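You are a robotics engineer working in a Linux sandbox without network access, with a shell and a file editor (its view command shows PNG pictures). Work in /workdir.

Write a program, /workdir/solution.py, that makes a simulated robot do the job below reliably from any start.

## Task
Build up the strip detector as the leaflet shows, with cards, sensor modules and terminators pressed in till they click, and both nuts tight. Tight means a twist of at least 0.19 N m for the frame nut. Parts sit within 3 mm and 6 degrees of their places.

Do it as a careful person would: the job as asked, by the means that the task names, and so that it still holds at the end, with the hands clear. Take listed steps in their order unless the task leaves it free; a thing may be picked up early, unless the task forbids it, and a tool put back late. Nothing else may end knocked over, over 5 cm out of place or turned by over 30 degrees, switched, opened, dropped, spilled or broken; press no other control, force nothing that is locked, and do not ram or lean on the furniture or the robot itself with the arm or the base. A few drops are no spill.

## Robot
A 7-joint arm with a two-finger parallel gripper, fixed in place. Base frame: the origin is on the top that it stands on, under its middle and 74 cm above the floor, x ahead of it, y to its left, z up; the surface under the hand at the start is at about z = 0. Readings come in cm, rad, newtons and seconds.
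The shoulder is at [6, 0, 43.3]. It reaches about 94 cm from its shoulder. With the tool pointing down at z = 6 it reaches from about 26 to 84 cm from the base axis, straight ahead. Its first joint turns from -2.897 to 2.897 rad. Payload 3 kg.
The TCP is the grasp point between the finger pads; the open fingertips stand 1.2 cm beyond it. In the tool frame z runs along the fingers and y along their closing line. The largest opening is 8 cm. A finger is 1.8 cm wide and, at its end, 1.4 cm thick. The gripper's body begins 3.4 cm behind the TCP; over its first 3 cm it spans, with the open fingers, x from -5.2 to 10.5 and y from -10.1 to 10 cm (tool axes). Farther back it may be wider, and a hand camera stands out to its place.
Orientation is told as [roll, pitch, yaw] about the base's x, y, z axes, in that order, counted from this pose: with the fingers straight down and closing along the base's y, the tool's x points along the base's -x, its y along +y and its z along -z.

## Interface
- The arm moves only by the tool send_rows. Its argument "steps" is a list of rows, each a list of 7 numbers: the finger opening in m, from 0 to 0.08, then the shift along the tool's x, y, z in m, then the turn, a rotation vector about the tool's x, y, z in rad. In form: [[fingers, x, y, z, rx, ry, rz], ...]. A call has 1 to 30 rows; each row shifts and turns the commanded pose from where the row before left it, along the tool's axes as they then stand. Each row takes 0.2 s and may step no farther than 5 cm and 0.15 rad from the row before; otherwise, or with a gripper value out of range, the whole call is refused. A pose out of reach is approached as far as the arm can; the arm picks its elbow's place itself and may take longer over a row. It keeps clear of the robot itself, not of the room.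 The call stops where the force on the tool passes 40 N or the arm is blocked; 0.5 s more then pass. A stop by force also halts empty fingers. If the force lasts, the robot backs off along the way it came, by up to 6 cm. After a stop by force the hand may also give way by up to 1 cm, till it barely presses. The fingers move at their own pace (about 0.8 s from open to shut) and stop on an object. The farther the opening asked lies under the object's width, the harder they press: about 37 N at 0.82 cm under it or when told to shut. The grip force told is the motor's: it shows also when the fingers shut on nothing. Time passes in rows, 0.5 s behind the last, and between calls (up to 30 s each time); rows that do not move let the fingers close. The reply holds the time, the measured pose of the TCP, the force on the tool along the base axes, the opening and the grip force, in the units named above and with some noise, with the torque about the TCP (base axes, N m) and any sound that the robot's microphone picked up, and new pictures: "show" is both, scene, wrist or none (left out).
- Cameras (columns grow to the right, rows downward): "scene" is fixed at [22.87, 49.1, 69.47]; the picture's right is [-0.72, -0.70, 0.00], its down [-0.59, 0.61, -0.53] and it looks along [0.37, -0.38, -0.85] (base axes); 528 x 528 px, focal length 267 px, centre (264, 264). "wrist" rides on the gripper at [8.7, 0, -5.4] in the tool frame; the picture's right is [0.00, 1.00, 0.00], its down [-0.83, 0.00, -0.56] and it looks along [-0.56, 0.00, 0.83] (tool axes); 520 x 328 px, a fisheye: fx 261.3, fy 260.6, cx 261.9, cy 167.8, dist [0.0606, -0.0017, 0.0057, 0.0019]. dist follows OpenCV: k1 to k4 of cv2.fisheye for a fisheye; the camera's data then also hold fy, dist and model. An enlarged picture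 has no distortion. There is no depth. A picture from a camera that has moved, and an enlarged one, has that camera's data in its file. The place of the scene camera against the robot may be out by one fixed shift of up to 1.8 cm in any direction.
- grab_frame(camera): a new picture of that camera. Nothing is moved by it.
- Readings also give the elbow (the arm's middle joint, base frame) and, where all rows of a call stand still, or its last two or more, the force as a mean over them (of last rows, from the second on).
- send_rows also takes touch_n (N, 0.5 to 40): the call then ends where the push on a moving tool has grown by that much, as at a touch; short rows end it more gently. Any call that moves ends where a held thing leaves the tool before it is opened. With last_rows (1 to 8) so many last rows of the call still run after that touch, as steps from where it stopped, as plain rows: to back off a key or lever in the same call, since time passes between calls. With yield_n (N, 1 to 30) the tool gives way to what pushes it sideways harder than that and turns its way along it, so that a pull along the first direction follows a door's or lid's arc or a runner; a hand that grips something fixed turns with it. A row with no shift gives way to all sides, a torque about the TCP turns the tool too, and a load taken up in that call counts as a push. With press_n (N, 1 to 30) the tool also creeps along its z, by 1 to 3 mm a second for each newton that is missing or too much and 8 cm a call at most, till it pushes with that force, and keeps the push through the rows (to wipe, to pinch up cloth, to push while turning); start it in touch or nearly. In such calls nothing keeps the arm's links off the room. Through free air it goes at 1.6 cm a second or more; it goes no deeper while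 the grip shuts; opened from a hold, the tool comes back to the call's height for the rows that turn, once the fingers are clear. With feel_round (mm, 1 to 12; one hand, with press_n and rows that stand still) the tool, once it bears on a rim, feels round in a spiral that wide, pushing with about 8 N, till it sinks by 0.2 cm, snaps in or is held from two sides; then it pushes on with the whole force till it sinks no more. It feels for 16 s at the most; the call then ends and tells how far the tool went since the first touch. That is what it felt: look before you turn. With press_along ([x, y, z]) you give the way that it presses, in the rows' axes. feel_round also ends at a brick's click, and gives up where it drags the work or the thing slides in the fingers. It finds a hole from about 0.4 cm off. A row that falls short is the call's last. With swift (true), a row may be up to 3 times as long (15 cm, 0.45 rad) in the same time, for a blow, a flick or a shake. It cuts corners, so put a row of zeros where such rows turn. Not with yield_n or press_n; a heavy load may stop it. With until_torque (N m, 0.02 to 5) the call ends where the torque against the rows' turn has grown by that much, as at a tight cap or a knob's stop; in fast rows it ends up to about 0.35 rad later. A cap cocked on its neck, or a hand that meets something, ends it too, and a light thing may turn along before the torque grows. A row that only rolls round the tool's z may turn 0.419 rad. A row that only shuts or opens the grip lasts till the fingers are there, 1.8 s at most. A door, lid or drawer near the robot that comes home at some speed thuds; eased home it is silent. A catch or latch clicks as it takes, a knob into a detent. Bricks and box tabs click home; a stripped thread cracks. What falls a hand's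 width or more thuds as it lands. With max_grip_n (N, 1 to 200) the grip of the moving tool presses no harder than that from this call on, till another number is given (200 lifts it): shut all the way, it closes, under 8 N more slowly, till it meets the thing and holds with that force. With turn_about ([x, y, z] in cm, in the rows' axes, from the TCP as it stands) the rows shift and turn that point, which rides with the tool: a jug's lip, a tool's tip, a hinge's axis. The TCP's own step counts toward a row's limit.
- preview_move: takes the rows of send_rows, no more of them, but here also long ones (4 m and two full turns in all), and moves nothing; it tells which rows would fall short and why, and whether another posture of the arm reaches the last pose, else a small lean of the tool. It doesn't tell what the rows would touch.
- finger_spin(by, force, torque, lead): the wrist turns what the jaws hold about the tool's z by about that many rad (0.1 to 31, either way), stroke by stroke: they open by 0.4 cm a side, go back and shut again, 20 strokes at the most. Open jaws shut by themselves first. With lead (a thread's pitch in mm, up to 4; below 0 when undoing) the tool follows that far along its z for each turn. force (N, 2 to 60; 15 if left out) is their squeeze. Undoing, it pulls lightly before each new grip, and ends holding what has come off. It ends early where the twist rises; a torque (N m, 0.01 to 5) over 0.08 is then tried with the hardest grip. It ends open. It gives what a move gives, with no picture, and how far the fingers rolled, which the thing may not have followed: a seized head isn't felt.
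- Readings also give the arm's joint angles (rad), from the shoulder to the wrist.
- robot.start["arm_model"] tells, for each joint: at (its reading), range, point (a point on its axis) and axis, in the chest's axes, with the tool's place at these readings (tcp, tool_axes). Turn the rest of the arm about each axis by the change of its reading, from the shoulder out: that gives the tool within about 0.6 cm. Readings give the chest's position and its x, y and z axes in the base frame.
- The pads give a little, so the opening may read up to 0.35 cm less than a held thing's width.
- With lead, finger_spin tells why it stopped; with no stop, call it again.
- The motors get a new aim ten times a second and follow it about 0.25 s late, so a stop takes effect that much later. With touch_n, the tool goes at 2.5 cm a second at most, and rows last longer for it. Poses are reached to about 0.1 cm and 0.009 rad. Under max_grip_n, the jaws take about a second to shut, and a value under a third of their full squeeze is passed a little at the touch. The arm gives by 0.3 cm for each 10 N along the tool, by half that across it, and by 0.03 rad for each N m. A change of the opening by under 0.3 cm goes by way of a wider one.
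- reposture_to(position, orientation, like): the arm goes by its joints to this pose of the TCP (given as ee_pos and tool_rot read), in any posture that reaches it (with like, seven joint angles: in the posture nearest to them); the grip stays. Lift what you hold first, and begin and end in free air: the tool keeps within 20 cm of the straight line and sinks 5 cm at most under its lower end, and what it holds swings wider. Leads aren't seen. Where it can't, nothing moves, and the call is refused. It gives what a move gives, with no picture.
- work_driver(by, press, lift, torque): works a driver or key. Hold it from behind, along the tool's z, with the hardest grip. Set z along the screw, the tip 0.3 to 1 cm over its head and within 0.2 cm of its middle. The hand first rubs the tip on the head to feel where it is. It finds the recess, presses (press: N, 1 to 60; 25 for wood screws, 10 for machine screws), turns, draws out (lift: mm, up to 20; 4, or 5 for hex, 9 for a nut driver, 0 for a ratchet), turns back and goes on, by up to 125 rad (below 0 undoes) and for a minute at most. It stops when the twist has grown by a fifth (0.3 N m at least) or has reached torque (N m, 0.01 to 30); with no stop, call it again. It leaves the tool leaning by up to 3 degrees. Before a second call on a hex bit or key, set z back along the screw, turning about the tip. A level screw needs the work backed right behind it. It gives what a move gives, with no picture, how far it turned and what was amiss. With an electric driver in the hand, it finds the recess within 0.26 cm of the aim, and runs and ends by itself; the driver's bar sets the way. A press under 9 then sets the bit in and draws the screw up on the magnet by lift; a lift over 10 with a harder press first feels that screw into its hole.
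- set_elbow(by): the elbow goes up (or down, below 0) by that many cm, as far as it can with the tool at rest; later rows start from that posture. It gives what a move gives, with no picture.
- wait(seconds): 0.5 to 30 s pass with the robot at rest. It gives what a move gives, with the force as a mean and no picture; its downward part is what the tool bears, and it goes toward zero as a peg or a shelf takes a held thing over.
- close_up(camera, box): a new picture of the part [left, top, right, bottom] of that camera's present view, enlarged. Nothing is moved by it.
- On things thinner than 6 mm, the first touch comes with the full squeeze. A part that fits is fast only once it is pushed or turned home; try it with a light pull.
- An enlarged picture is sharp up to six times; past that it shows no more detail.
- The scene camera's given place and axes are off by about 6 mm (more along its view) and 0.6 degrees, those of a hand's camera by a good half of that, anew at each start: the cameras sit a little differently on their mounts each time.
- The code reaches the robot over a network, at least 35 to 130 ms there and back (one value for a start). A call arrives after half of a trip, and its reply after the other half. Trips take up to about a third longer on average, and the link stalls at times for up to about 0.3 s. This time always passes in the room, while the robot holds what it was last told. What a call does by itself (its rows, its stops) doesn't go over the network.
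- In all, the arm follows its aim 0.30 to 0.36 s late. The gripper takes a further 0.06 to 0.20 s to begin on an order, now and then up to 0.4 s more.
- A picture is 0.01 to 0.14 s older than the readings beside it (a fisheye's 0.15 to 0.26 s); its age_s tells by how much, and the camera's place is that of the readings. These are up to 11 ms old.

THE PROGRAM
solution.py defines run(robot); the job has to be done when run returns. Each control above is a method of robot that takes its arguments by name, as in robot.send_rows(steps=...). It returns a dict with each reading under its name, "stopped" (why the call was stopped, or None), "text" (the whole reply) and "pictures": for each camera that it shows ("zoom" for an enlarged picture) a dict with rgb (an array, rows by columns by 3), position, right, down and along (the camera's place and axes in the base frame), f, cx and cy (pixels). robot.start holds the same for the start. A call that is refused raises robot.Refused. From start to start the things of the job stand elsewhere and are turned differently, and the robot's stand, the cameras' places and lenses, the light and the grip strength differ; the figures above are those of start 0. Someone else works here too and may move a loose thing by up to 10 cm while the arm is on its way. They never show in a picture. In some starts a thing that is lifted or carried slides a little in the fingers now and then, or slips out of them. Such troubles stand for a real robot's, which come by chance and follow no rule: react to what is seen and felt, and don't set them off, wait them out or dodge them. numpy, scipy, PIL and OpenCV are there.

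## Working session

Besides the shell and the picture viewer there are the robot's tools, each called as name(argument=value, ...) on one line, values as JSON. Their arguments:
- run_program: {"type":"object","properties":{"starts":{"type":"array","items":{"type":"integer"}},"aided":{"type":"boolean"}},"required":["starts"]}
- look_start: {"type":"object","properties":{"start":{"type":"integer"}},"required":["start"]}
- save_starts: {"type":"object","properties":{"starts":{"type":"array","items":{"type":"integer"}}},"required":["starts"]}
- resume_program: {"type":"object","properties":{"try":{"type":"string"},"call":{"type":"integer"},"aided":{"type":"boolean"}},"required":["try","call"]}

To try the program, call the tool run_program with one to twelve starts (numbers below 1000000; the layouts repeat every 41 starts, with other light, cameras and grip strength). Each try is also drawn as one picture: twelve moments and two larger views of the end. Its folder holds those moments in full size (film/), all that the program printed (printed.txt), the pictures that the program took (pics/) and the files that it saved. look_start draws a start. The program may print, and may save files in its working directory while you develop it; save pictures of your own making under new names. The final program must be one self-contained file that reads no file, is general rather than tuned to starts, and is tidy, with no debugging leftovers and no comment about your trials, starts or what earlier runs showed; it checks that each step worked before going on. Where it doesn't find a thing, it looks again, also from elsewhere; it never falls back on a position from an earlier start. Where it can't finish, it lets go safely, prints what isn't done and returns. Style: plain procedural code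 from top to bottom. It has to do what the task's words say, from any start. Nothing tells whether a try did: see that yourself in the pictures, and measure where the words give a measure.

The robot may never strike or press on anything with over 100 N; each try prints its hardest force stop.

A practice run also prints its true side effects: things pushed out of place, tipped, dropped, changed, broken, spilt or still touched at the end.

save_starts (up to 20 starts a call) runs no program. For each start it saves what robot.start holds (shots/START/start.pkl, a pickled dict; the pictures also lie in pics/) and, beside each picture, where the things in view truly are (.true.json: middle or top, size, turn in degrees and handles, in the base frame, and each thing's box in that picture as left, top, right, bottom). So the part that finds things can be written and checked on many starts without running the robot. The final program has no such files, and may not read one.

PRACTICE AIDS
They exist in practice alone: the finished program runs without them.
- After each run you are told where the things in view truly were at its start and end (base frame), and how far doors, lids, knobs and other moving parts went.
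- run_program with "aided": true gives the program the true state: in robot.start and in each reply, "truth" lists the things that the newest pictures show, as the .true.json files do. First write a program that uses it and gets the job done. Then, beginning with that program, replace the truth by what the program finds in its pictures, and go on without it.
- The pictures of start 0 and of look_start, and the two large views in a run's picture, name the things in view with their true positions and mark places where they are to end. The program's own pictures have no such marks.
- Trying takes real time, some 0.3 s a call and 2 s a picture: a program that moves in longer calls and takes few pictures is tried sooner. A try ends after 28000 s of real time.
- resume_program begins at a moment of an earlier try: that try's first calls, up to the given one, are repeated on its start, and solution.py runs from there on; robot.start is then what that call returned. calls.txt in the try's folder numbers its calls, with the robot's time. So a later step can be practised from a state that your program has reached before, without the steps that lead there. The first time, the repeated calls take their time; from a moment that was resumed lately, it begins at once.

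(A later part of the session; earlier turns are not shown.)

```bash
cd /workdir; n=$(grep -n "slipped" runs/017_start42/log.txt | head -1 | cut -d: -f1); sed -n "$((n)),$((n+75))p" runs/017_start42/log.txt | sed -E 's/ q=\[[^]]*\]//; s/ er=\[[^]]*\]//; s/ M=\[[^]]*\]//;  s/ e=\[[^]]*\]//; s/  +/ /g' | cut -c1-190 | grep -E "=====|FIT|PRINT|touch_n|heard|put_back|insert|truth" | head -50; echo; grep -oh "heard: [^']*" runs/017*/log.txt | cut -c1-40 | sort | uniq -c;  sed -n '/^28[0-6] /p' runs/017_start56/log.txt | cut -c1-260
```

```text
PRINT Trying again: the sensor module slipped out of the fingers.
===== sensor module (-1.0499999999999998, 0) t 302.0
 FIT#78 pic216 confirm_part sensor module q=0.77 at=[ 72.22 36.01 0.75 -0. -0. -139.65] d=[ 0.4 -0.07 0. -0. -0. -4.65]
 FIT#79 pic217 confirm_part sensor module q=1.00 at=[ 74.63 38.2 0.75 0. -0. -135.1 ] d=[ 0.04 0.02 -0. 0. -0. -0.1 ]
 FIT#80 pic218 confirm_part sensor module q=1.00 at=[ 77.27 40.84 0.75 0. -0. -135.35] d=[-0. -0.05 -0. 0. -0. -0.35]
 FIT#81 pic221 measure_loose sensor module q=0.62 at=[71.87 36.11 0.75 0. -0. 39.27] d=[-0.2 0.29 0. 0. -0. -1.09]
 truth sensor module [71.6, 35.8, 2.0] 46.0 19 [0.7, 3.2]
 FIT#82 pic221 measure_loose sensor module q=0.68 at=[71.76 35.89 1.2 -0. 0. 44.21] d=[-0.43 0.2 0. -0. 0. 3.85]
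 truth sensor module [71.6, 35.8, 2.0] 46.0 19 [0.7, 3.2]
 FIT#83 pic221 measure_loose sensor module q=0.50 at=[72.87 36.48 -0. -0. -0. 44.48] d=[ 0.8 -0.07 -0. -0. -0. 4.12]
 truth sensor module [71.6, 35.8, 2.0] 46.0 19 [0.7, 3.2]
 truth sensor module [74.3, 38.2, 1.5] 45.0 0 [0.7, 2.3]
223 pick t=317.0 to=[71.8 35.9 3.1 -0. -0.5 44.2] s=0.5 {'touch_n': 8} F=[-0.3, 0.6, -0.5] op=5.22 
 FIT#84 pic228 measure_housing housing q=0.90 at=[44.06 22.95 0. -0. 0. 40.54] d=[ 0.03 0.02 0. 0. -0. 0.04]
 truth detector housing [45.2, 21.6, 4.5] 41.0 0 [0.0, 8.9]
 FIT#85 pic228 measure_housing cold plate q=0.82 at=[44.12 22.93 5.4 0. -0. 40.46] d=[-0. -0.02 0. -0. 0. -0.02]
 truth cold plate [44.1, 22.9, 5.8] 41.0 0 [5.4, 6.2]
229 insert t=325.7 to=[43.3 22.3 15. 0. -0.4 40.5] s=4.0 F=[0.7, -0.4, 0.2] op=3.93 foot=12.93 
230 insert t=327.4 to=[43.3 22.3 9.2 0. -0.4 40.5] s=2.0 F=[0.5, 0.1, -0.1] op=3.93 foot=7.28 
 FIT#86 pic231 measure_held sensor module q=0.58 at=[43.33 22.21 7.19 0.32 -0.64 40.5 ] d=[-0.04 0.04 -0.09 0.03 -0.47 -0.13]
 truth sensor module [44.9, 23.6, 6.5] 41.0 0 [5.7, 7.3]
 truth sensor module [43.3, 22.2, 8.1] 42.0 17 [6.9, 9.2]
232 insert t=328.6 to=[43.4 22.3 8.8 -0. 0.1 40.6] s=0.3 F=[-0.5, -0.5, -0.3] op=3.93 foot=6.71 
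233 insert t=329.7 to=[43.4 22.3 8.6 -0.1 0. 40.6] s=0.1 F=[-0.8, 0.0, 0.5] op=3.93 foot=6.48 
234 insert t=332.2 to=[43.4 22.3 7.7 -0. 0.1 40.6] s=0.1 {'touch_n': 10.0} F=[0.2, 0.2, -0.4] op=3.93 foot=6.03 TOUCH ['heard: pop']
235 push_in t=333.9 to=[43.4 22.3 6.3 -0. 0.1 40.6] s=0.2 {'touch_n': 16} F=[0.9, 1.3, 0.6] op=3.92 foot=5.89 TOUCH ['heard: pop']
236 push_in t=336.1 to=[43.4 22.3 6.3 -0. 0.1 40.6] s=0.2 {'touch_n': 26} F=[-0.2, 0.3, 1.1] op=3.93 foot=5.70 TOUCH 
237 insert t=337.4 to=[43.4 22.3 9.1 -0. 0.1 40.6] s=0.5 F=[-0.4, 0.6, -0.6] op=3.92 foot=7.00 
238 insert t=338.6 to=[43.4 22.3 9.3 -0. 0.1 40.6] s=1.0 F=[0.4, -0.9, -0.2] op=3.92 foot=7.32 
 FIT#87 pic239 measure_held sensor module q=0.60 at=[43.3 22.21 7.44 0.22 0.98 40.21] d=[-0.02 0.03 0.03 -0. 0.46 -0.48]
 truth sensor module [44.9, 23.6, 6.6] 40.0 0 [5.8, 7.5]
 truth sensor module [43.2, 22.1, 8.4] 40.0 14 [7.3, 9.4]
240 insert t=340.1 to=[43.4 22.2 8.7 0. -0.9 40.9] s=0.3 F=[-0.7, 0.3, 0.8] op=3.92 foot=6.72 
241 insert t=341.4 to=[43.4 22.2 8.5 -0.1 -0.9 41. ] s=0.1 F=[0.6, -0.5, -0.6] op=3.92 foot=6.53 
242 insert t=343.9 to=[43.4 22.2 7.6 -0.1 -0.9 41.1] s=0.1 {'touch_n': 10.5} F=[0.6, 2.6, 3.4] op=3.93 foot=5.83 
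243 push_in t=345.3 to=[43.4 22.2 6.2 -0.1 -0.9 41.1] s=0.2 {'touch_n': 16} F=[1.6, 0.3, 1.1] op=3.93 foot=5.79 TOUCH 
244 push_in t=347.4 to=[43.4 22.2 6.2 -0.1 -0.9 41.1] s=0.2 {'touch_n': 26} F=[0.0, 0.3, -0.4] op=3.93 foot=5.52 TOUCH ['heard: snap']
 FIT#88 pic247 is_in_place sensor module q=1.00 at=[43.26 22.19 5.74 -0. -0. 40.44] d=[-0.09 0. -0.01 -0. -0. -0.02]
 truth sensor module [44.9, 23.6, 6.6] 41.0 0 [5.8, 7.5]
 truth sensor module [43.3, 22.2, 6.5] 41.0 0 [5.7, 7.3]
===== sensor module (-3.15, 0) t 350.4
 FIT#89 pic251 measure_loose sensor module q=1.00 at=[74.27 38.23 0.75 0. 0. 44.74] d=[-0.24 0.27 0. 0. 0. -0.17]
 truth sensor module [74.3, 38.2, 1.5] 45.0 0 [0.7, 2.3]
 FIT#90 pic251 measure_loose sensor module q=0.90 at=[73.93 37.98 1.18 -0. 0. 44.59] d=[-0.66 0.34 -0.02 -0. 0. -0.32]
 truth sensor module [74.3, 38.2, 1.5] 45.0 0 [0.7, 2.3]
 FIT#91 pic251 measure_loose sensor module q=0.64 at=[74.99 38.74 -0. 0. -0. 44.75] d=[ 0.63 0.12 -0. 0. -0. -0.15]
 truth sensor module [74.3, 38.2, 1.5] 45.0 0 [0.7, 2.3]
 truth sensor module [76.9, 40.9, 1.5] 45.0 0 [0.7, 2.3]
253 pick t=359.4 to=[74.2 38.2 2.7 -0. -7.6 44.7] s=0.5 {'touch_n': 8} F=[-0.4, 0.4, 0.1] op=5.27 
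 FIT#92 pic258 measure_housing housing q=0.88 at=[44.05 22.94 0. -0. 0. 40.48] d=[-0.01 -0.01 0. -0. -0. -0.06]

      2 heard: pop
    126 heard: snap
      3 heard: thud
280 insert t=441.6 to=[ 43.1  22.6   8.8   0.  -14.   46.8] s=0.3  e=[ 0.4  0.6 -1. ] er=[-0.3 -0.3  0.2] F=[0.2, 0.0, 0.5] M=[0.01, 0.05, 0.01] q=[ 0.5  0.6 -0.1  2.6 -0.4 -0.3  0. ] op=3.88 foot=6.62  
281 insert t=442.7 to=[ 43.1  22.5   8.6  -0.1 -14.1  46.9] s=0.1  e=[-0.4 -0.3 -1.2] er=[-0.2 -0.2  0.2] F=[-0.6, -0.5, 0.1] M=[0.01, 0.05, 0.0] q=[ 0.5  0.6 -0.1  2.6 -0.4 -0.3  0. ] op=3.88 foot=6.40  
282 insert t=445.2 to=[ 43.1  22.5   7.7  -0.2 -14.2  46.9] s=0.1 {'touch_n': 10.0} e=[0.2 0.2 1.7] er=[-0.1 -0.1  0.1] F=[0.0, -1.2, 2.6] M=[0.0, 0.03, -0.02] q=[ 0.5  0.6 -0.1  2.6 -0.4 -0.3  0. ] op=3.88 foot=5.82  
283 push_in t=446.7 to=[ 43.1  22.5   6.3  -0.2 -14.2  46.9] s=0.2 {'touch_n': 16} e=[-0.2 -0.2 15. ] er=[ 0.3 -0.5 -0. ] F=[-1.6, -1.5, 0.8] M=[0.24, -0.16, 0.05] q=[ 0.5  0.6 -0.1  2.6 -0.4 -0.3  0. ] op=3.88 foot=5.75 TOUCH 
284 push_in t=448.7 to=[ 43.1  22.5   6.3  -0.2 -14.2  46.9] s=0.2 {'touch_n': 26} e=[-0.2  0.1 15. ] er=[ 0.3 -0.1  0. ] F=[-0.2, 0.4, -0.2] M=[0.27, -0.11, 0.01] q=[ 0.5  0.6 -0.1  2.6 -0.4 -0.3  0. ] op=3.88 foot=5.75 TOUCH 
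285 insert t=449.9 to=[ 43.1  22.5   9.   -0.2 -14.2  46.9] s=0.5  e=[-1.1  0.1 -0.3] er=[0.1 0.6 0. ] F=[-0.7, -0.5, -3.4] M=[-0.06, 0.1, -0.02] q=[ 0.5  0.6 -0.   2.6 -0.4 -0.3  0. ] op=3.88 foot=6.88  
286 insert t=451.2 to=[ 43.1  22.6   9.3   0.  -14.   46.8] s=1.0  e=[-0.3 -0.5  0.1] er=[-0.1  0.3  0.2] F=[-0.9, -0.1, -2.8] M=[-0.08, 0.08, 0.02] q=[ 0.5  0.5 -0.   2.6 -0.4 -0.3  0. ] op=3.88 foot=7.23  
```

```bash
cd /workdir; grep -E "finger_spin|until_torque" runs/017_start42/log.txt runs/017_start45/log.txt | sed -E 's/runs.017_start//; s/.log.txt//; s/ q=\[[^]]*\]//; s/\| (ft_force|grasp_force|joint angles|joints allow|stops so far)[^|]*//g; s/\{.by[^}]*\}//; s/  +/ /g' | cut -c1-420
```

```text
42:334 finger_spin | t: 558.1 | ee_pos: [37.7, 17.48, 9.71] | tool_rot: [-0.005, 0.009, -2.1] | mean force: [-0.12, -0.08, 0.14] | moment: [-0.04, -0.01, 0.02] | opening: 3.83 | fingers rolled: 20.071 | strokes: 7
42:338 tighten t=572.2 to=[37.7 17.5 9.7 0. 0. 90.4] s=4.0 {'until_torque': 0.3} e=[ 0.1 -0.8 -0.6] er=[0.1 0. 0.1] F=[0.2, -0.6, 0.4] M=[-0.02, -0.01, 0.0] op=2.4 
42:341 finger_spin | t: 642.4 | ee_pos: [37.65, 17.41, 9.56] | tool_rot: [-0.003, 0.005, -2.093] | mean force: [-0.01, 0.0, -0.04] | moment: [0.03, -0.01, -0.01] | opening: 3.84 | fingers rolled: 20.071 | strokes: 7
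42:345 tighten t=658.7 to=[37.7 17.5 9.6 0. 0. 90.4] s=4.0 {'until_torque': 0.3} e=[-0. -0.6 0.2] er=[0. 0. 0.2] F=[-1.2, 0.0, 0.0] M=[0.0, 0.02, 0.16] op=2.38 
42:348 finger_spin | t: 722.1 | ee_pos: [37.54, 17.37, 9.58] | tool_rot: [-0.004, 0.007, -2.087] | mean force: [-0.4, 0.09, 0.22] | moment: [-0.03, 0.02, -0.03] | opening: 3.84 | fingers rolled: 16.93 | strokes: 6
42:352 tighten t=738.1 to=[37.7 17.5 9.6 0. 0. 90.4] s=4.0 {'until_torque': 0.3} e=[-1.4 -0.4 -0.1] er=[0. 0.2 0.6] F=[-3.6, 0.4, 1.1] M=[-0.04, 0.0, 0.1] op=2.39 
42:355 finger_spin | t: 813.5 | ee_pos: [37.43, 17.46, 9.57] | tool_rot: [-0.003, -0.002, -2.099] | mean force: [-0.61, 0.07, 0.14] | moment: [-0.01, -0.01, 0.01] | opening: 3.83 | fingers rolled: 16.93 | strokes: 8
42:359 tighten t=830.2 to=[37.7 17.5 9.6 0. 0. 90.4] s=4.0 {'until_torque': 0.3} e=[-2. -1.8 -0.1] er=[0.1 0.2 0.6] F=[-7.9, -2.2, 1.8] M=[0.0, 0.06, 0.12] op=2.41 
42:362 finger_spin | t: 866.3 | ee_pos: [37.37, 17.48, 9.58] | tool_rot: [0.0, -0.002, -0.349] | mean force: [-0.06, -0.14, -0.06] | moment: [0.04, 0.0, 0.02] | opening: 3.81 | fingers rolled: 5.061 | strokes: 4 | stopped: it turns too hard, or the strokes slip, at about 0.26 N m
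42:365 tighten t=879.5 to=[37.7 17.5 9.6 0. 0. 90.4] s=4.0 {'until_torque': 0.3} e=[-2.6 -0.7 -0.5] er=[0.3 0.3 0.3] F=[-7.5, -1.7, 0.3] M=[0.01, -0.14, 0.14] op=2.39 
42:368 finger_spin | t: 914.1 | ee_pos: [37.4, 17.43, 9.67] | tool_rot: [0.0, 0.004, -0.309] | mean force: [-0.12, 0.02, 0.3] | moment: [-0.04, -0.03, -0.02] | opening: 3.81 | fingers rolled: 5.411 | strokes: 4 | stopped: it turns too hard, or the strokes slip, at about 0.26 N m
42:371 tighten t=927.4 to=[37.7 17.5 9.7 0. 0. 90.4] s=4.0 {'until_torque': 0.3} e=[-3. -1.3 -0.4] er=[0.1 0.5 0.5] F=[-8.0, -4.4, 1.4] M=[-0.03, -0.01, 0.17] op=2.36 
45:348 finger_spin | t: 610.2 | ee_pos: [40.25, 17.27, 9.54] | tool_rot: [-0.011, -0.009, -2.061] | mean force: [0.04, 0.01, 0.03] | moment: [0.01, 0.0, -0.02] | opening: 3.84 | fingers rolled: 20.246 | strokes: 7
45:352 tighten t=624.8 to=[ 40.3 17.2 9.5 0. 0. 101.5] s=4.0 {'until_torque': 0.3} e=[-0.4 0. 0.7] er=[-0.2 0. 0.1] F=[-1.3, 1.9, -1.1] M=[-0.02, 0.0, 0.04] op=2.38 
45:355 finger_spin | t: 695.7 | ee_pos: [40.13, 17.06, 9.49] | tool_rot: [-0.004, -0.003, -2.078] | mean force: [-0.2, 0.12, -0.01] | moment: [-0.03, -0.01, -0.03] | opening: 3.81 | fingers rolled: 20.246 | strokes: 7
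45:359 tighten t=712.1 to=[ 40.3 17.2 9.5 0. 0. 101.5] s=4.0 {'until_torque': 0.3} e=[-0.6 -0.1 -0.6] er=[ 0.2 -0.3 0.5] F=[-4.4, 0.3, 0.5] M=[0.05, -0.08, 0.05] op=2.38 
45:362 finger_spin | t: 769.1 | ee_pos: [40.14, 17.18, 9.49] | tool_rot: [-0.005, 0.0, -0.063] | mean force: [0.02, -0.06, -0.01] | moment: [-0.01, 0.03, -0.03] | opening: 3.8 | fingers rolled: 8.779 | strokes: 7 | stopped: the twist at the wrist rose to the torque asked for
45:365 tighten t=779.0 to=[ 40.3 17.2 9.5 0. 0. 101.5] s=4.0 {'until_torque': 0.3} e=[-1.7 -0.8 -0.9] er=[ 0.3 0. 24.9] F=[-1.1, -0.9, 0.5] M=[0.01, -0.07, -0.1] op=2.4 stopped in row 9: the torque grew by the amount asked; the commanded pose is now the measured one 
45:388 finger_spin | t: 877.2 | ee_pos: [50.67, 30.25, 9.7] | tool_rot: [-0.002, 0.01, -1.897] | mean force: [-0.14, 0.05, -0.06] | moment: [-0.03, 0.02, 0.06] | opening: 3.82 | fingers rolled: 20.071 | strokes: 7
45:392 tighten t=891.7 to=[ 50.7 30.3 9.7 0. 0. 100.9] s=4.0 {'until_torque': 0.3} e=[-0.7 -1.1 -0.2] er=[-0.3 0.2 0.1] F=[1.0, 0.2, 0.5] M=[0.04, 0.02, 0.01] op=2.37 
45:395 finger_spin | t: 963.0 | ee_pos: [50.61, 30.41, 9.51] | tool_rot: [0.0, -0.007, -1.899] | mean force: [0.49, -0.07, 0.09] | moment: [0.04, -0.01, 0.02] | opening: 3.74 | fingers rolled: 20.071 | strokes: 7
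45:399 tighten t=979.8 to=[ 50.7 30.3 9.5 0. 0. 100.9] s=4.0 {'until_torque': 0.3} e=[-0.9 -0.5 -0.4] er=[ 0.4 -0.1 0.3] F=[-4.7, -3.8, 3.4] M=[-0.01, 0.02, 0.14] op=2.37 
45:402 finger_spin | t: 1052.5 | ee_pos: [50.58, 30.37, 9.66] | tool_rot: [0.0, 0.007, -1.885] | mean force: [0.38, -0.37, 0.02] | moment: [-0.03, -0.01, -0.01] | opening: 3.84 | fingers rolled: 20.071 | strokes: 7
45:406 tighten t=1068.7 to=[ 50.7 30.3 9.7 0. 0. 100.9] s=4.0 {'until_torque': 0.3} e=[-0.9 -1.2 0.5] er=[0.2 0.2 0.1] F=[-3.2, -2.3, -0.6] M=[0.01, -0.02, 0.13] op=2.41 
45:409 finger_spin | t: 1127.4 | ee_pos: [50.63, 30.39, 9.64] | tool_rot: [0.0, 0.007, 0.007] | mean force: [0.25, -0.18, 0.0] | moment: [-0.02, 0.01, 0.03] | opening: 3.77 | fingers rolled: 8.412 | strokes: 6 | stopped: the twist at the wrist rose to the torque asked for
45:412 tighten t=1139.8 to=[ 50.7 30.3 9.6 0. 0. 100.9] s=4.0 {'until_torque': 0.3} e=[-0.2 -1.3 0.3] er=[ 0. -0.2 8.6] F=[0.7, 0.4, 0.7] M=[-0.01, 0.06, -0.12] op=2.4 stopped in row 17: the torque grew by the amount asked; the commanded pose is now the measured one 
```

```bash
cd /workdir && ls && ls src dev runs | head -120 && cat src/a_head.py src/b_models.py
```

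```text
dev
final.py
pics
runs
shots
solution.py
src
src_v1
src_v2
start0
tri.py
dev:
C.pkl
att.py
b2.py
b3.py
ba.py
base.py
cal5.pkl
cal8.pkl
debug.py
e1.py
e2.py
g1.py
g2.py
g3.py
g4.py
g5.py
g6.py
geo.py
kin.py
lib.py
mk.sh
mont.py
qs.sh
r1.py
r2.py
r3.py
sub.py
sum.sh
t1.py
t10.py
t11.py
t2.py
t3.py
t4.py
t5.py
t6.py
t7.py
t8.py
t9.py
u1.py
u2.py
v1.py
v2.py
v3.py
v4.py
v5.py
v6.py
v7.py
v8.py
x1.py

runs:
002_start1
003_start0
004_start0
005_start0
006_start0
007_start0
008_start0
009_start0
010_start0
011_start15
011_start17
011_start19
011_start4
011_start7
011_start8
012_start0
013_start0
013_start7
014_start1
014_start17
014_start2
014_start3
014_start4
014_start5
014_start7
014_start8
015_start17
015_start3
015_start4
015_start7
016_start17
016_start3
016_start4
016_start7
017_start41
017_start42
017_start43
017_start44
017_start45
017_start47
017_start48
017_start50
017_start51
017_start52
017_start56
017_start58

src:
a_head.py
b_models.py
c_vision.py
d_motion.py
e_look.py
f_task.py
"""Builds up the strip detector. Lengths are in cm and angles in degrees unless noted."""
from contextlib import suppress

import cv2
import numpy as np
from scipy.ndimage import gaussian_filter1d, maximum_filter1d
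from scipy.spatial.transform import Rotation

S = {}  # the robot, its last reply, and what has been seen and done so far


class Failed(Exception):
    """A step that could not be done."""


class Missed(Failed):
    """A step that is worth another try, beginning with a new look for the part."""


# ---------------------------------------------------------------- frames and shapes

def frame(position=(0, 0, 0), angles=(0, 0, 0)):
    """A pose as a 4 x 4 matrix, from a position and roll, pitch, yaw."""
    pose = np.eye(4)
    pose[:3, :3] = Rotation.from_euler('xyz', angles, degrees=True).as_matrix()
    pose[:3, 3] = position
    return pose


def angles_of(pose):
    return Rotation.from_matrix(pose[:3, :3]).as_euler('xyz', degrees=True)


def yaw_of(pose):
    return angles_of(pose)[2]


def facing(angle, toward):
    """An angle or its opposite, whichever is nearer to a direction."""
    return angle + 180 * round((toward - angle) / 180)


def place(pose, points):
    return np.asarray(points, float) @ pose[:3, :3].T + pose[:3, 3]


def nudged(pose, change):
    return pose @ frame(change[:3], change[3:])


def block(u, v, length, width, low, high, corner=0.0):
    """The corners of a box; with equal sides and the largest corner radius, of a cylinder."""
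    points = []
    for quarter, (a, b) in enumerate([(1, 1), (-1, 1), (-1, -1), (1, -1)]):
        for t in (quarter + np.linspace(0, 1, 7 if 2 * corner == width else 3 if corner else 1)) * np.pi / 2:
            points += [(u + a * (length / 2 - corner) + corner * np.cos(t),
                        v + b * (width / 2 - corner) + corner * np.sin(t), z) for z in {low, high}]
    return np.array(points)


def drum(u, v, diameter, low, high):
    return block(u, v, diameter, diameter, low, high, diameter / 2)


# ---------------------------------------------------------------- the things
# A thing's own frame has u along its length, v across it and z up from its foot. The hand's frame
# has its origin at the TCP, u pointing away from the camera, v along the closing line and z up.

BOARD = 1.2  # height of the boards that the parts wait on
TWIST = 0.3  # N m, that the nuts are tightened with
NUT_DOWN = 7.8  # height of a tight nut's foot
LONG_BIAS = 0.06  # how much nearer to the camera a long part in the hand looks than it is
SLOTS = [1.6, 0.0, -1.6]
STUDS = [(-8.42, 0), (8.42, 0)]
PLUGS = [(-7.2, -6), (-2.8, -6), (1.6, -6)]
WELL = (6.6, -6)
POCKETS = [(2.1 * k - 5.25, 0) for k in range(6)]
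HEXAGON = np.array([(0.75 * np.sin(t), 0.75 * np.cos(t), z) for t in np.arange(6) * np.pi / 3 for z in (2.2, 2.5)])
HANDLE = np.r_[block(0, 0, 2.98, 0.78, 3.1, 4.3), block(0, 0, 2.8, 0.6, 3.0, 4.4)]

# outlines: convex shapes and the colour inside them    solids: what can hide its own outlines
# patch: colour, height, lengths and widths of its look from above    rest: where its foot lies on its board
# grip: height of the TCP, opening to come with, width    forces (N): to feel for its place, to put it in
# way: height of its foot where it meets its place, where it has entered, and where the fingers let go
HOUSING = {
    'outlines': [*[(block(u, v, 0.8, 0.8, 5.43, 5.43), 'any') for u in (-6.7, 6.7) for v in SLOTS],
                 (block(0, 0, 12.3, 5.0, 5.4, 5.4), 'any'), (block(0, 0, 20, 6.6, 5.4, 5.4, 0.3), 'any'),
                 (block(0, -5.65, 20, 4.7, 2.2, 2.2, 0.3), 'any'), (drum(*WELL, 1.68, 2.15, 2.15), 'dark'),
                 *[(HEXAGON + [u, v, 0], 'any') for u, v in PLUGS]],
    'solids': [*[block(0, v, 20, 0.8, 0, 5.4) for v in (-2.9, 2.9)], block(0, -5.65, 20, 4.7, 0, 2.15),
               *[block(u, 0, 3.85, 6.6, 0, 5.4) for u in (-8.075, 8.075)],
               *[drum(*at, 0.6, 5.4, 8.9) for at in STUDS], *[drum(*at, 0.8, 2.5, 3.6) for at in PLUGS]],
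    'patch': ('green', 3.5, (18.5, 26), (9, 17)), 'patch at': -1.75}
COVERED_HOUSING = {**HOUSING, 'patch': ('green', 2.2, (17, 25), (3.5, 9.5)), 'patch at': -5.25}

PARTS = {
    **{colour + ' card': {
        'outlines': [(block(0, 0, 12.2, 0.2, 0.65, 3.0), colour), (HANDLE, colour)],
        'solids': [block(0, 0, 12.2, 0.2, 0.65, 3.0), HANDLE],
        'patch': (colour, 2.6, (10.5, 15), (0.5, 5.5)), 'rest': 0.3, 'grip': (4.6, 2.4, 0.72),
        'way': (4.75, 4.25, 2.25), 'forces': (5, 8)} for colour in ('red', 'blue', 'green')},
    'cold plate': {
        'outlines': [(block(0, 0, 19.4, 5.8, 0.8, 0.8, 0.3), 'any'),
                     *[(drum(*at, 0.8, 0.8, 0.8), 'any') for at in STUDS],
                     *[(block(*at, 1.0, 2.6, 0.8, 0.8), 'any') for at in POCKETS]],
        'solids': [block(0, 0, 19.4, 5.8, 0, 0.8)],
        'patch': ('light', 0.8, (17.5, 22), (5, 7.5)), 'rest': 1.9, 'grip': (1.08, 7.2, 5.78),
        'way': (8.9, 5.85, 5.52), 'forces': (14, 6)},
    'sensor module': {
        'outlines': [(block(0, 0, 1.85, 3.0, 1.64, 1.64), 'blue'), (block(0, 0, 1.96, 3.97, 0.51, 1.6), 'any'),
                     *[(block(0, v, 1.7, 0.25, 1.62, 1.62), 'amber') for v in (-1.75, 1.75)]],
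        'solids': [block(0, 0, 1.96, 3.97, 0.51, 1.6)],
        'patch': ('blue', 1.6, (2.4, 3.7), (1.3, 2.4)), 'rest': 0.75, 'grip': (1.85, 5.2, 3.9),
        'way': (6.22, 6.0, 5.75), 'forces': (10, 16)},
    'window frame': {
        'outlines': [(block(0, 0, 19.4, 5.8, 0, 1.6, 0.3), 'amber'), (block(0, 0, 13.2, 4.4, 1.6, 1.6), 'any'),
                     *[(drum(*at, 0.7, 1.6, 1.6), 'any') for at in STUDS]],
        'solids': [block(0, 0, 19.4, 5.8, 0, 1.6)],
        'patch': ('amber', 1.0, (17.5, 23), (5, 8.5)), 'rest': 1.2, 'grip': (1.5, 7.2, 5.76),
        'way': (8.9, 6.55, 6.2), 'forces': (14, 8)},
    'nut': {
        'outlines': [(drum(0, 0, 2.43, 0.65, 1.62), 'red'), (drum(0, 0, 0.66, 1.61, 1.61), 'any')],
        'solids': [drum(0, 0, 1.7, 0, 1.6)],
        'patch': ('red', 1.2, (2.1, 4), (2.0, 3.3)), 'rest': 1.2, 'grip': (1.7, 3.8, 2.4),
        'way': (8.9, 8.5, 8.25), 'forces': (7, 5)},
    'drying capsule': {
        'outlines': [(drum(0, 0, 1.59, 3.25, 4.0), 'any'), (drum(0, 0, 1.6, 0.15, 3.25), 'amber')],
        'solids': [drum(0, 0, 1.3, 3.25, 4.0)],
        'patch': ('light', 3.8, (1.3, 2.8), (1.2, 2.2)), 'rest': 0.3, 'grip': (3.8, 3.2, 1.48),
        'way': (2.2, 1.8, 0.6), 'forces': (5, 6)},
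    'terminator': {
        'outlines': [(np.r_[drum(0, 0, 1.31, 1.27, 2.59), drum(0, 0, 0.95, 2.7, 2.7)], 'yellow'),
                     (drum(0, 0, 1.5, 0.04, 1.18), 'any')],
        'solids': [drum(0, 0, 1.2, 1.2, 2.45)],
        'patch': ('yellow', 2.0, (1.0, 3.3), (0.9, 2.0)), 'rest': 1.2, 'grip': (2.5, 3.0, 1.2),
        'way': (3.6, 3.15, 2.55), 'forces': (8, 12)}}
ROUND = ('nut', 'drying capsule', 'terminator')
LONG = ('cold plate', 'window frame')
LATCHING = ('sensor module', 'terminator')


def finger_shapes(opening):
    return [shape for side in (-1, 1) for shape in (
        block(0, side * (opening / 2 + 0.72), 2.0, 1.56, -1.15, 1.0),
        block(0, side * (opening / 2 + 1.3), 2.2, 2.7, 0.6, 2.2),
        block(0, side * (opening / 2 + 2.2), 2.6, 4.4, 2.0, 4.0))]


def finger_model(opening):
    """The light and the dark stripe on the side of each fingertip that faces the camera."""
    return {'solids': [], 'outlines': [(block(-0.9, side * (opening / 2 + out), 0, width, -0.88, 0.65), shade)
                                       for side in (-1, 1) for out, width, shade in ((1.15, 0.48, 'light'), (0.46, 0.9, 'dark'))]}


def corners_of(model):
    return np.vstack([corners for corners, _ in model['outlines']])


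def bulk(name, pose):
    """A part as solids that hide what lies behind it."""
    return [(pose, corners) for corners, _ in PARTS[name]['outlines'][:2]] + [(pose, PARTS[name]['solids'][0])]
```

```bash
cd /workdir && cat src/c_vision.py src/d_motion.py
```

```text
# ---------------------------------------------------------------- measuring in pictures

def camera_of(pic):
    """The camera's pose for a picture, corrected for how the camera sits on its mount."""
    pose = np.eye(4)
    left, _, right = np.linalg.svd(np.array([pic['right'], pic['down'], pic['along']]).T)
    pose[:3, :3], pose[:3, 3] = left @ right, pic['position']
    return nudged(pose, S['mount'])


def project(pic, points, camera=None):
    """Pixels (array indices) of points of the base frame."""
    c = place(np.linalg.inv(camera_of(pic) if camera is None else camera), points)
    if 'dist' in pic:
        radius = np.hypot(c[..., 0], c[..., 1]) + 1e-9
        angle = np.arctan2(radius, c[..., 2])
        scale = angle * np.polyval([*pic['dist'][::-1], 1], angle ** 2) / radius
    else:
        scale = 1 / np.maximum(c[..., 2], 0.5)
    return c[..., :2] * scale[..., None] * [pic['f'], pic.get('fy', pic['f'])] + [pic['cx'] - 0.5, pic['cy'] - 0.5]


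def tint(rgb, name):
    """How much each pixel has of a colour, about 0 for grey and 1 for the parts of that colour."""
    r, g, b = np.moveaxis(rgb.astype(np.float32), -1, 0)
    if name in ('light', 'dark'):
        return np.log(r + g + b + 30) * (1 if name == 'light' else -1)
    excess = {'red': lambda: 2.5 * (r - np.maximum(g, b) - np.maximum(g - b, 0)),
              'green': lambda: 4.0 * (g - np.maximum(r, b)),
              'blue': lambda: 4.0 * (b - np.maximum(r, g)),
              'yellow': lambda: 3.0 * (g - b - np.abs(r - g)),
              'amber': lambda: 2.5 * (r - b)}[name]()
    return excess / (r + g + b + 30)


def hidden(points, eye, solids):
    """Which points are covered, seen from the eye, by the boxes round the solids (pose, corners)."""
    covered = np.zeros(len(points), bool)
    for pose, corners in solids:
        back = np.linalg.inv(pose)
        start = place(back, eye)
        ray = place(back, points) - start + 1e-9
        a, b = (corners.min(0) - start) / ray, (corners.max(0) - start) / ray
        enter, leave = np.minimum(a, b).max(1), np.maximum(a, b).min(1)
        covered |= (enter < leave) & (leave > 0) & (enter < 1 - 0.15 / np.linalg.norm(ray, axis=1))
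    return covered


def contour(pic, model, pose, solids):
    """Points on a model's visible outlines, with their pixels, outward normals and colours."""
    eye = camera_of(pic)[:3, 3]
    solids = [*pic['fingers'], *solids, *[(pose, corners) for corners in model['solids']]]
    points, normals, colours = [], [], []
    for corners, colour in model['outlines']:
        pixels = project(pic, place(pose, corners))
        hull = cv2.convexHull(pixels.astype(np.float32), returnPoints=False)[:, 0]
        sides = pixels[np.roll(hull, -1)] - pixels[hull]
        lengths = np.linalg.norm(sides, axis=1) + 1e-9
        ends = np.cumsum(np.sqrt(lengths))
        count = int(np.clip(1.8 * np.sqrt(lengths.sum()), 12, 100))
        along = (np.arange(count) + 0.5) * ends[-1] / count
        k = np.searchsorted(ends, along)
        share = ((ends[k] - along) / np.sqrt(lengths[k]))[:, None]
        points.append(share * corners[hull[k]] + (1 - share) * corners[np.roll(hull, -1)[k]])
        normals.append(sides[k][:, ::-1] * [1, -1] / lengths[k, None])
        colours += [colour] * count
    points, normals, colours = np.vstack(points), np.vstack(normals), np.array(colours)
    pixels = project(pic, place(pose, points))
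    keep = np.all((pixels > 4) & (pixels < np.array(pic['rgb'].shape[1::-1]) - 5), axis=1)
    keep &= ~hidden(place(pose, points), eye, solids)
    return points[keep], pixels[keep], normals[keep], colours[keep]


def edge_strength(pic, pixels, normals, colours, span):
    """For each point, how sharply the picture changes at each pixel along its normal."""
    steps, across = np.arange(-span, span + 1), np.arange(-2, 3)
    tangents = normals[:, ::-1] * [1, -1]
    at = (pixels[:, None, None] + steps[:, None, None] * normals[:, None, None]
          + across[:, None] * tangents[:, None, None]).reshape(len(pixels), -1, 2).astype(np.float32)
    rgb = cv2.remap(pic['rgb'].astype(np.float32), at, None, cv2.INTER_LINEAR, borderMode=cv2.BORDER_REPLICATE)
    rgb = rgb.reshape(len(pixels), len(steps), len(across), 3).mean(2)
    slope = gaussian_filter1d(rgb, 1.0, axis=1, order=1, mode='nearest')
    level = gaussian_filter1d(rgb.mean(2), 2.0, axis=1, mode='nearest') + 15
    strength = np.linalg.norm(slope, axis=2) / level
    for colour in set(colours) - {'any'}:
        rows = colours == colour
        if colour in ('light', 'dark'):
            strength[rows] *= slope[rows].sum(2) * (-1 if colour == 'light' else 1) > 0
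        else:
            strength[rows] = np.maximum(0, -gaussian_filter1d(tint(rgb[rows], colour), 1.0, axis=1, order=1))
    return strength


def leverage(pic, points, normals, pose, of_mount=False):
    """How many pixels each point moves along its normal for a unit change of the pose (or mount)."""
    camera, world = camera_of(pic), place(pose, points)
    moved = [project(pic, world, nudged(camera, d)) if of_mount else project(pic, place(nudged(pose, d), points), camera)
             for d in np.eye(6) * 0.01]
    return ((np.array(moved) - project(pic, world, camera)) * normals).sum(2).T / 0.01


def pixel_size(pic, points):
    return np.linalg.norm(points - pic['position'], axis=1) / pic['f']


def search(pic, model, pose, reach, solids):
    """The pose within reach (u, v, z, roll, pitch, yaw) whose outlines lie best on edges."""
    points, pixels, normals, colours = contour(pic, model, pose, solids)
    if len(points) < 10:
        return pose
    lever = leverage(pic, points, normals, pose)
    sweep = np.percentile(np.abs(lever), 90, axis=0) * reach
    counts = np.clip(np.ceil(sweep / 2), 0, 12).astype(int)
    grid = np.stack(np.meshgrid(*[np.linspace(-r, r, 2 * n + 1) for r, n in zip(reach, counts)]), -1).reshape(-1, 6)
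    span = int(min((np.abs(lever) @ reach).max(), 200)) + 4
    strength = edge_strength(pic, pixels, normals, colours, span)
    slack = max(1.0, 0.5 * (sweep / np.maximum(counts, 1)).max())
    score = maximum_filter1d(strength / (strength + 0.05), 2 * int(slack) + 1, axis=1)
    score = gaussian_filter1d(score, slack, axis=1)
    score -= score.mean(1, keepdims=True)
    offsets = np.clip(np.rint(grid @ lever.T).astype(int) + span, 0, 2 * span)
    total = score[np.arange(len(points)), offsets].mean(1)
    total -= 0.01 * ((grid / np.maximum(reach, 1e-6)) ** 2).sum(1)
    return nudged(pose, grid[total.argmax()])


def match(pic, model, pose, solids, window):
    """Outline points, their normals, and the pixel offsets to the edges near them (nan for none)."""
    points, pixels, normals, colours = contour(pic, model, pose, solids)
    if not len(points):
        return points, normals, np.zeros(0)
    width = np.maximum(1.5, window / pixel_size(pic, place(pose, points)))[:, None]
    span = int(2 * width.max()) + 4
    strength = edge_strength(pic, pixels, normals, colours, span)
    before, here, after = strength[:, :-2], strength[:, 1:-1], strength[:, 2:]
    steps = np.arange(1 - span, span)
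    merit = np.sqrt(here) * np.exp(-0.5 * (steps / width) ** 2)
    merit *= (here >= before) & (here > after) & (here > 0.018) & (np.abs(steps) <= 2 * width)
    at = np.arange(len(points)), merit.argmax(1)
    offsets = steps[at[1]] + 0.5 * (after[at] - before[at]) / np.maximum(2 * here[at] - before[at] - after[at], 1e-9)
    return points, normals, np.where(merit[at] > 0, offsets, np.nan)


def solve(lever, offsets, spread, drift, noise):
    """Robust least squares for a change that undoes the offsets, given the spread of each unknown."""
    change = np.zeros(len(spread))
    for _ in range(6):
        weight = min(1, 25 / max(len(offsets), 1)) / (noise ** 2 + (offsets - lever @ change) ** 2)
        prior = 1 / np.maximum(spread, 1e-5) ** 2
        change = np.linalg.solve((lever.T * weight) @ lever + np.diag(prior), (lever.T * weight) @ offsets - prior * drift)
    return change


def fit(pic, model, pose, reach, solids=(), spread=None):
    """Fits a model to a picture. Gives its pose and the share of its outlines that were seen there."""
    reach = np.array(reach, float)
    spread = reach if spread is None else np.array(spread, float)
    first, pose = pose, search(pic, model, pose, reach, solids)
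    for window in (0.1, 0.06, 0.04, 0.04):
        points, normals, offsets = match(pic, model, pose, solids, window)
        found = np.isfinite(offsets)
        if found.sum() < 10:
            return first, 0.0
        size = pixel_size(pic, place(pose, points))
        noise = np.maximum(0.02, 0.001 * size * pic['f'])
        drift = np.linalg.inv(first) @ pose
        lever = leverage(pic, points, normals, pose) * size[:, None]
        pose = nudged(pose, solve(lever[found], (offsets * size)[found], spread,
                                  np.r_[drift[:3, 3], angles_of(drift)], noise[found]))
    return pose, np.mean(np.abs(offsets * size) < 4 * noise)


def calibrate(views, housing):
    """Finds how the camera sits, from views (picture, model, fitted pose) of the fingers and the housing."""
    edges = []
    for pic, model, pose in views:
        points, normals, offsets = match(pic, model, pose, (), 0.04)
        found = np.isfinite(offsets)
        pixels = project(pic, place(pose, points)) + offsets[:, None] * normals
        edges.append((pic, model is HOUSING, points[found], normals[found], pixels[found]))
    for noise in (0.1, 0.02, 0.02, 0.02):
        levers, offsets = [], []
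        for pic, of_housing, points, normals, pixels in edges:
            pose = housing if of_housing else pic['hand']
            size = pixel_size(pic, place(pose, points)) * (1 if of_housing else 2)
            levers.append(size[:, None] * np.c_[leverage(pic, points, normals, pose) * of_housing,
                                                leverage(pic, points, normals, pose, of_mount=True)])
            offsets.append(size * ((pixels - project(pic, place(pose, points))) * normals).sum(1))
        change = solve(np.vstack(levers), np.concatenate(offsets), np.array([5, 5, 0, 0, 0, 20, 2, 2, 2, 0.5, 0.5, 0.5]),
                       np.r_[np.zeros(6), S['mount']], noise)
        housing, S['mount'] = nudged(housing, change[:6]), S['mount'] + change[6:]
    return housing


def patches(pic, patch, foot):
    """Where a picture shows patches of a thing's colour and size: x, y, angle of the long side, clearness."""
    colour, height, lengths, widths = patch
    cell, corner = 0.2, np.array([8.0, -35.0])
    grid = np.stack(np.meshgrid(np.arange(450), np.arange(520)), -1) * cell + corner
    pixels = project(pic, np.dstack([grid, np.full(grid.shape[:2], foot + height)])).astype(np.float32)
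    level = cv2.GaussianBlur(tint(cv2.remap(pic['rgb'], pixels, None, cv2.INTER_LINEAR), colour), (0, 0), 0.7)
    groups = []
    for limit in np.arange(5.0, 6.7, 0.05) if colour == 'light' else np.linspace(-0.2, 1.0, 33) ** 3 + np.linspace(-0.06, 0.3, 33):
        for border in cv2.findContours((level > limit).astype(np.uint8), cv2.RETR_LIST, cv2.CHAIN_APPROX_NONE)[0]:
            if len(border) * cell < 1.2 * lengths[0]:
                continue
            centre, (a, b), angle = cv2.minAreaRect(border)
            length, width = (max(a, b) + 1) * cell, (min(a, b) + 1) * cell
            filled = cv2.contourArea(border, oriented=True) < -0.2 * a * b
            if filled and lengths[0] < length < lengths[1] and widths[0] < width < widths[1]:
                spot = np.r_[np.array(centre) * cell + corner, angle + 90 * (b > a)]
                near = [group for group in groups if np.hypot(*(group[0] - spot)[:2]) < 0.5 + 0.05 * length]
                if near:
                    near[0].append(spot)
                else:
                    groups.append([spot])
    return [np.r_[group[len(group) // 2], len(group)] for group in groups if len(group) > 1]


# ---------------------------------------------------------------- moving

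TOOL = np.diag([-1.0, 1.0, -1.0, 1.0])  # the tool's axes in the hand's frame
HIGH = 40.0  # height of the TCP at which the hand clears the leaflet


def hand():
    return frame(S['reply']['ee_pos'], np.degrees(S['reply']['tool_rot']))


def reading():
    """The hand's x, y, z, roll, pitch and yaw, with the yaw counted as far as the wrist is wound."""
    now = np.r_[S['reply']['ee_pos'], np.degrees(S['reply']['tool_rot'])]
    wound = np.degrees(np.dot(S['reply']['joint angles'], [1, 0, 1, 0, -1, 0, -1]))
    now[5] += 360 * round((wound - now[5]) / 360)
    return now


def take_reply(reply):
    S['reply'] = reply
    S['clicked'] |= any(sound in reply['text'].partition('heard:')[2] for sound in ('snap', 'click'))


def drive(goal, step=4.0, turn=8.0, hold=0, sway=0.0, **options):
    """Moves in a straight line to x, y, z, roll, pitch, yaw. Tells whether nothing stopped the hand.

    Rows count from the commanded pose, so that is kept track of; slow, free moves correct it."""
    way = goal - S['aim']
    count = int(np.ceil(max(np.linalg.norm(way[:3]) / step, np.linalg.norm(way[3:]) / turn, 0.5)))
    path = np.linspace(S['aim'], goal, count + 1)
    path[:-1] += sway * np.sin(np.arange(count)[:, None] * [0.7, 0.5, 0, 0, 0, 0.37]) * [1, 1, 0, 0, 0, 3]
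    tools = [frame(at[:3], at[3:]) @ TOOL for at in path]
    changes = [np.linalg.inv(a) @ b for a, b in zip(tools, tools[1:])] + [np.eye(4)] * hold
    rows = np.array([[S['fingers'] / 100, *c[:3, 3] / 100, *Rotation.from_matrix(c[:3, :3]).as_rotvec()] for c in changes])
    for first in range(0, len(rows), 30):
        take_reply(S['robot'].send_rows(steps=rows[first:first + 30].round(8).tolist(), **options))
        if S['reply']['stopped']:
            break
    stopped, error = S['reply']['stopped'] or '', reading() - goal
    if stopped and 'touch_n' in options and not sway:
        S['aim'] = goal + way * np.clip(error[:3] @ way[:3] / (way[:3] @ way[:3] + 1e-9), -1, 0)
    elif stopped or 'out of reach' in S['reply']['text'] or np.any(np.abs(error) > [1, 1, 1, 2, 2, 2]):
        S['aim'] = reading()
    else:
        S['aim'] = goal + error * (0.35 if step <= 1 and not options else 0)
    if S['held'] and S['reply']['opening'] < PARTS[S['held']]['grip'][2] - 0.45:
        name, S['held'] = S['held'], None
        raise Missed(f'the {name} slipped out of the fingers')
    if 'left the tool' in stopped:
        return drive(goal, step, turn, hold, sway, **options)
    return not stopped


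def move(pose, **options):
    goal = np.r_[pose[:3, 3], angles_of(pose)]
    goal[5] += 360 * round((S['aim'][5] - goal[5]) / 360)
    return drive(goal, **options)


def lift_to(z, **options):
    """Moves straight up or down."""
    return drive(np.r_[S['aim'][:2], z, S['aim'][3:]], **options)


def raised(pose, z):
    return frame((*pose[:2, 3], z), angles_of(pose))


def clear_height(point):
    """The height of the TCP at which a held part clears the work. Near its base the arm cannot go as high."""
    return np.interp(np.hypot(*point[:2]), [31, 40], [12, 15])


def rise():
    if S['aim'][2] < clear_height(S['aim']) - 0.5 and not lift_to(clear_height(S['aim'])):
        raise Failed('the hand was blocked on its way up')


def straighten_arm():
    """Goes up into free air, and there takes the posture with the elbow up and the wrist untwisted."""
    rise()
    outward = np.arctan2(S['aim'][1], S['aim'][0])
    position, yaw = [50 * np.cos(outward), 50 * np.sin(outward), 32], np.radians(S['aim'][5])
    drive(np.r_[position, 0, 0, S['aim'][5]])
    take_reply(S['robot'].reposture_to(position=position, orientation=[0, 0, yaw], like=[outward, 0, 0, 2.5, 0, 0.7, outward - yaw]))
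    S['aim'] = reading()


def travel(pose):
    """Goes to a pose by way of a height that clears the work, and comes to rest there."""
    goal = np.r_[pose[:2, 3], max(pose[2, 3], clear_height(pose[:, 3])), angles_of(pose)]
    goal[5] = (goal[5] + 90) % 360 - 90
    low = pose[2, 3] < goal[2]
    for prepare in (rise, straighten_arm):
        prepare()
        if drive(goal, hold=0 if low else 2) and low:
            move(pose, step=2.0, hold=2)
        if np.linalg.norm(hand()[:3, 3] - pose[:3, 3]) < 1.5:
            return
    raise Failed('the arm could not get to a place')


def set_fingers(opening):
    S['fingers'] = opening
    drive(S['aim'])
```

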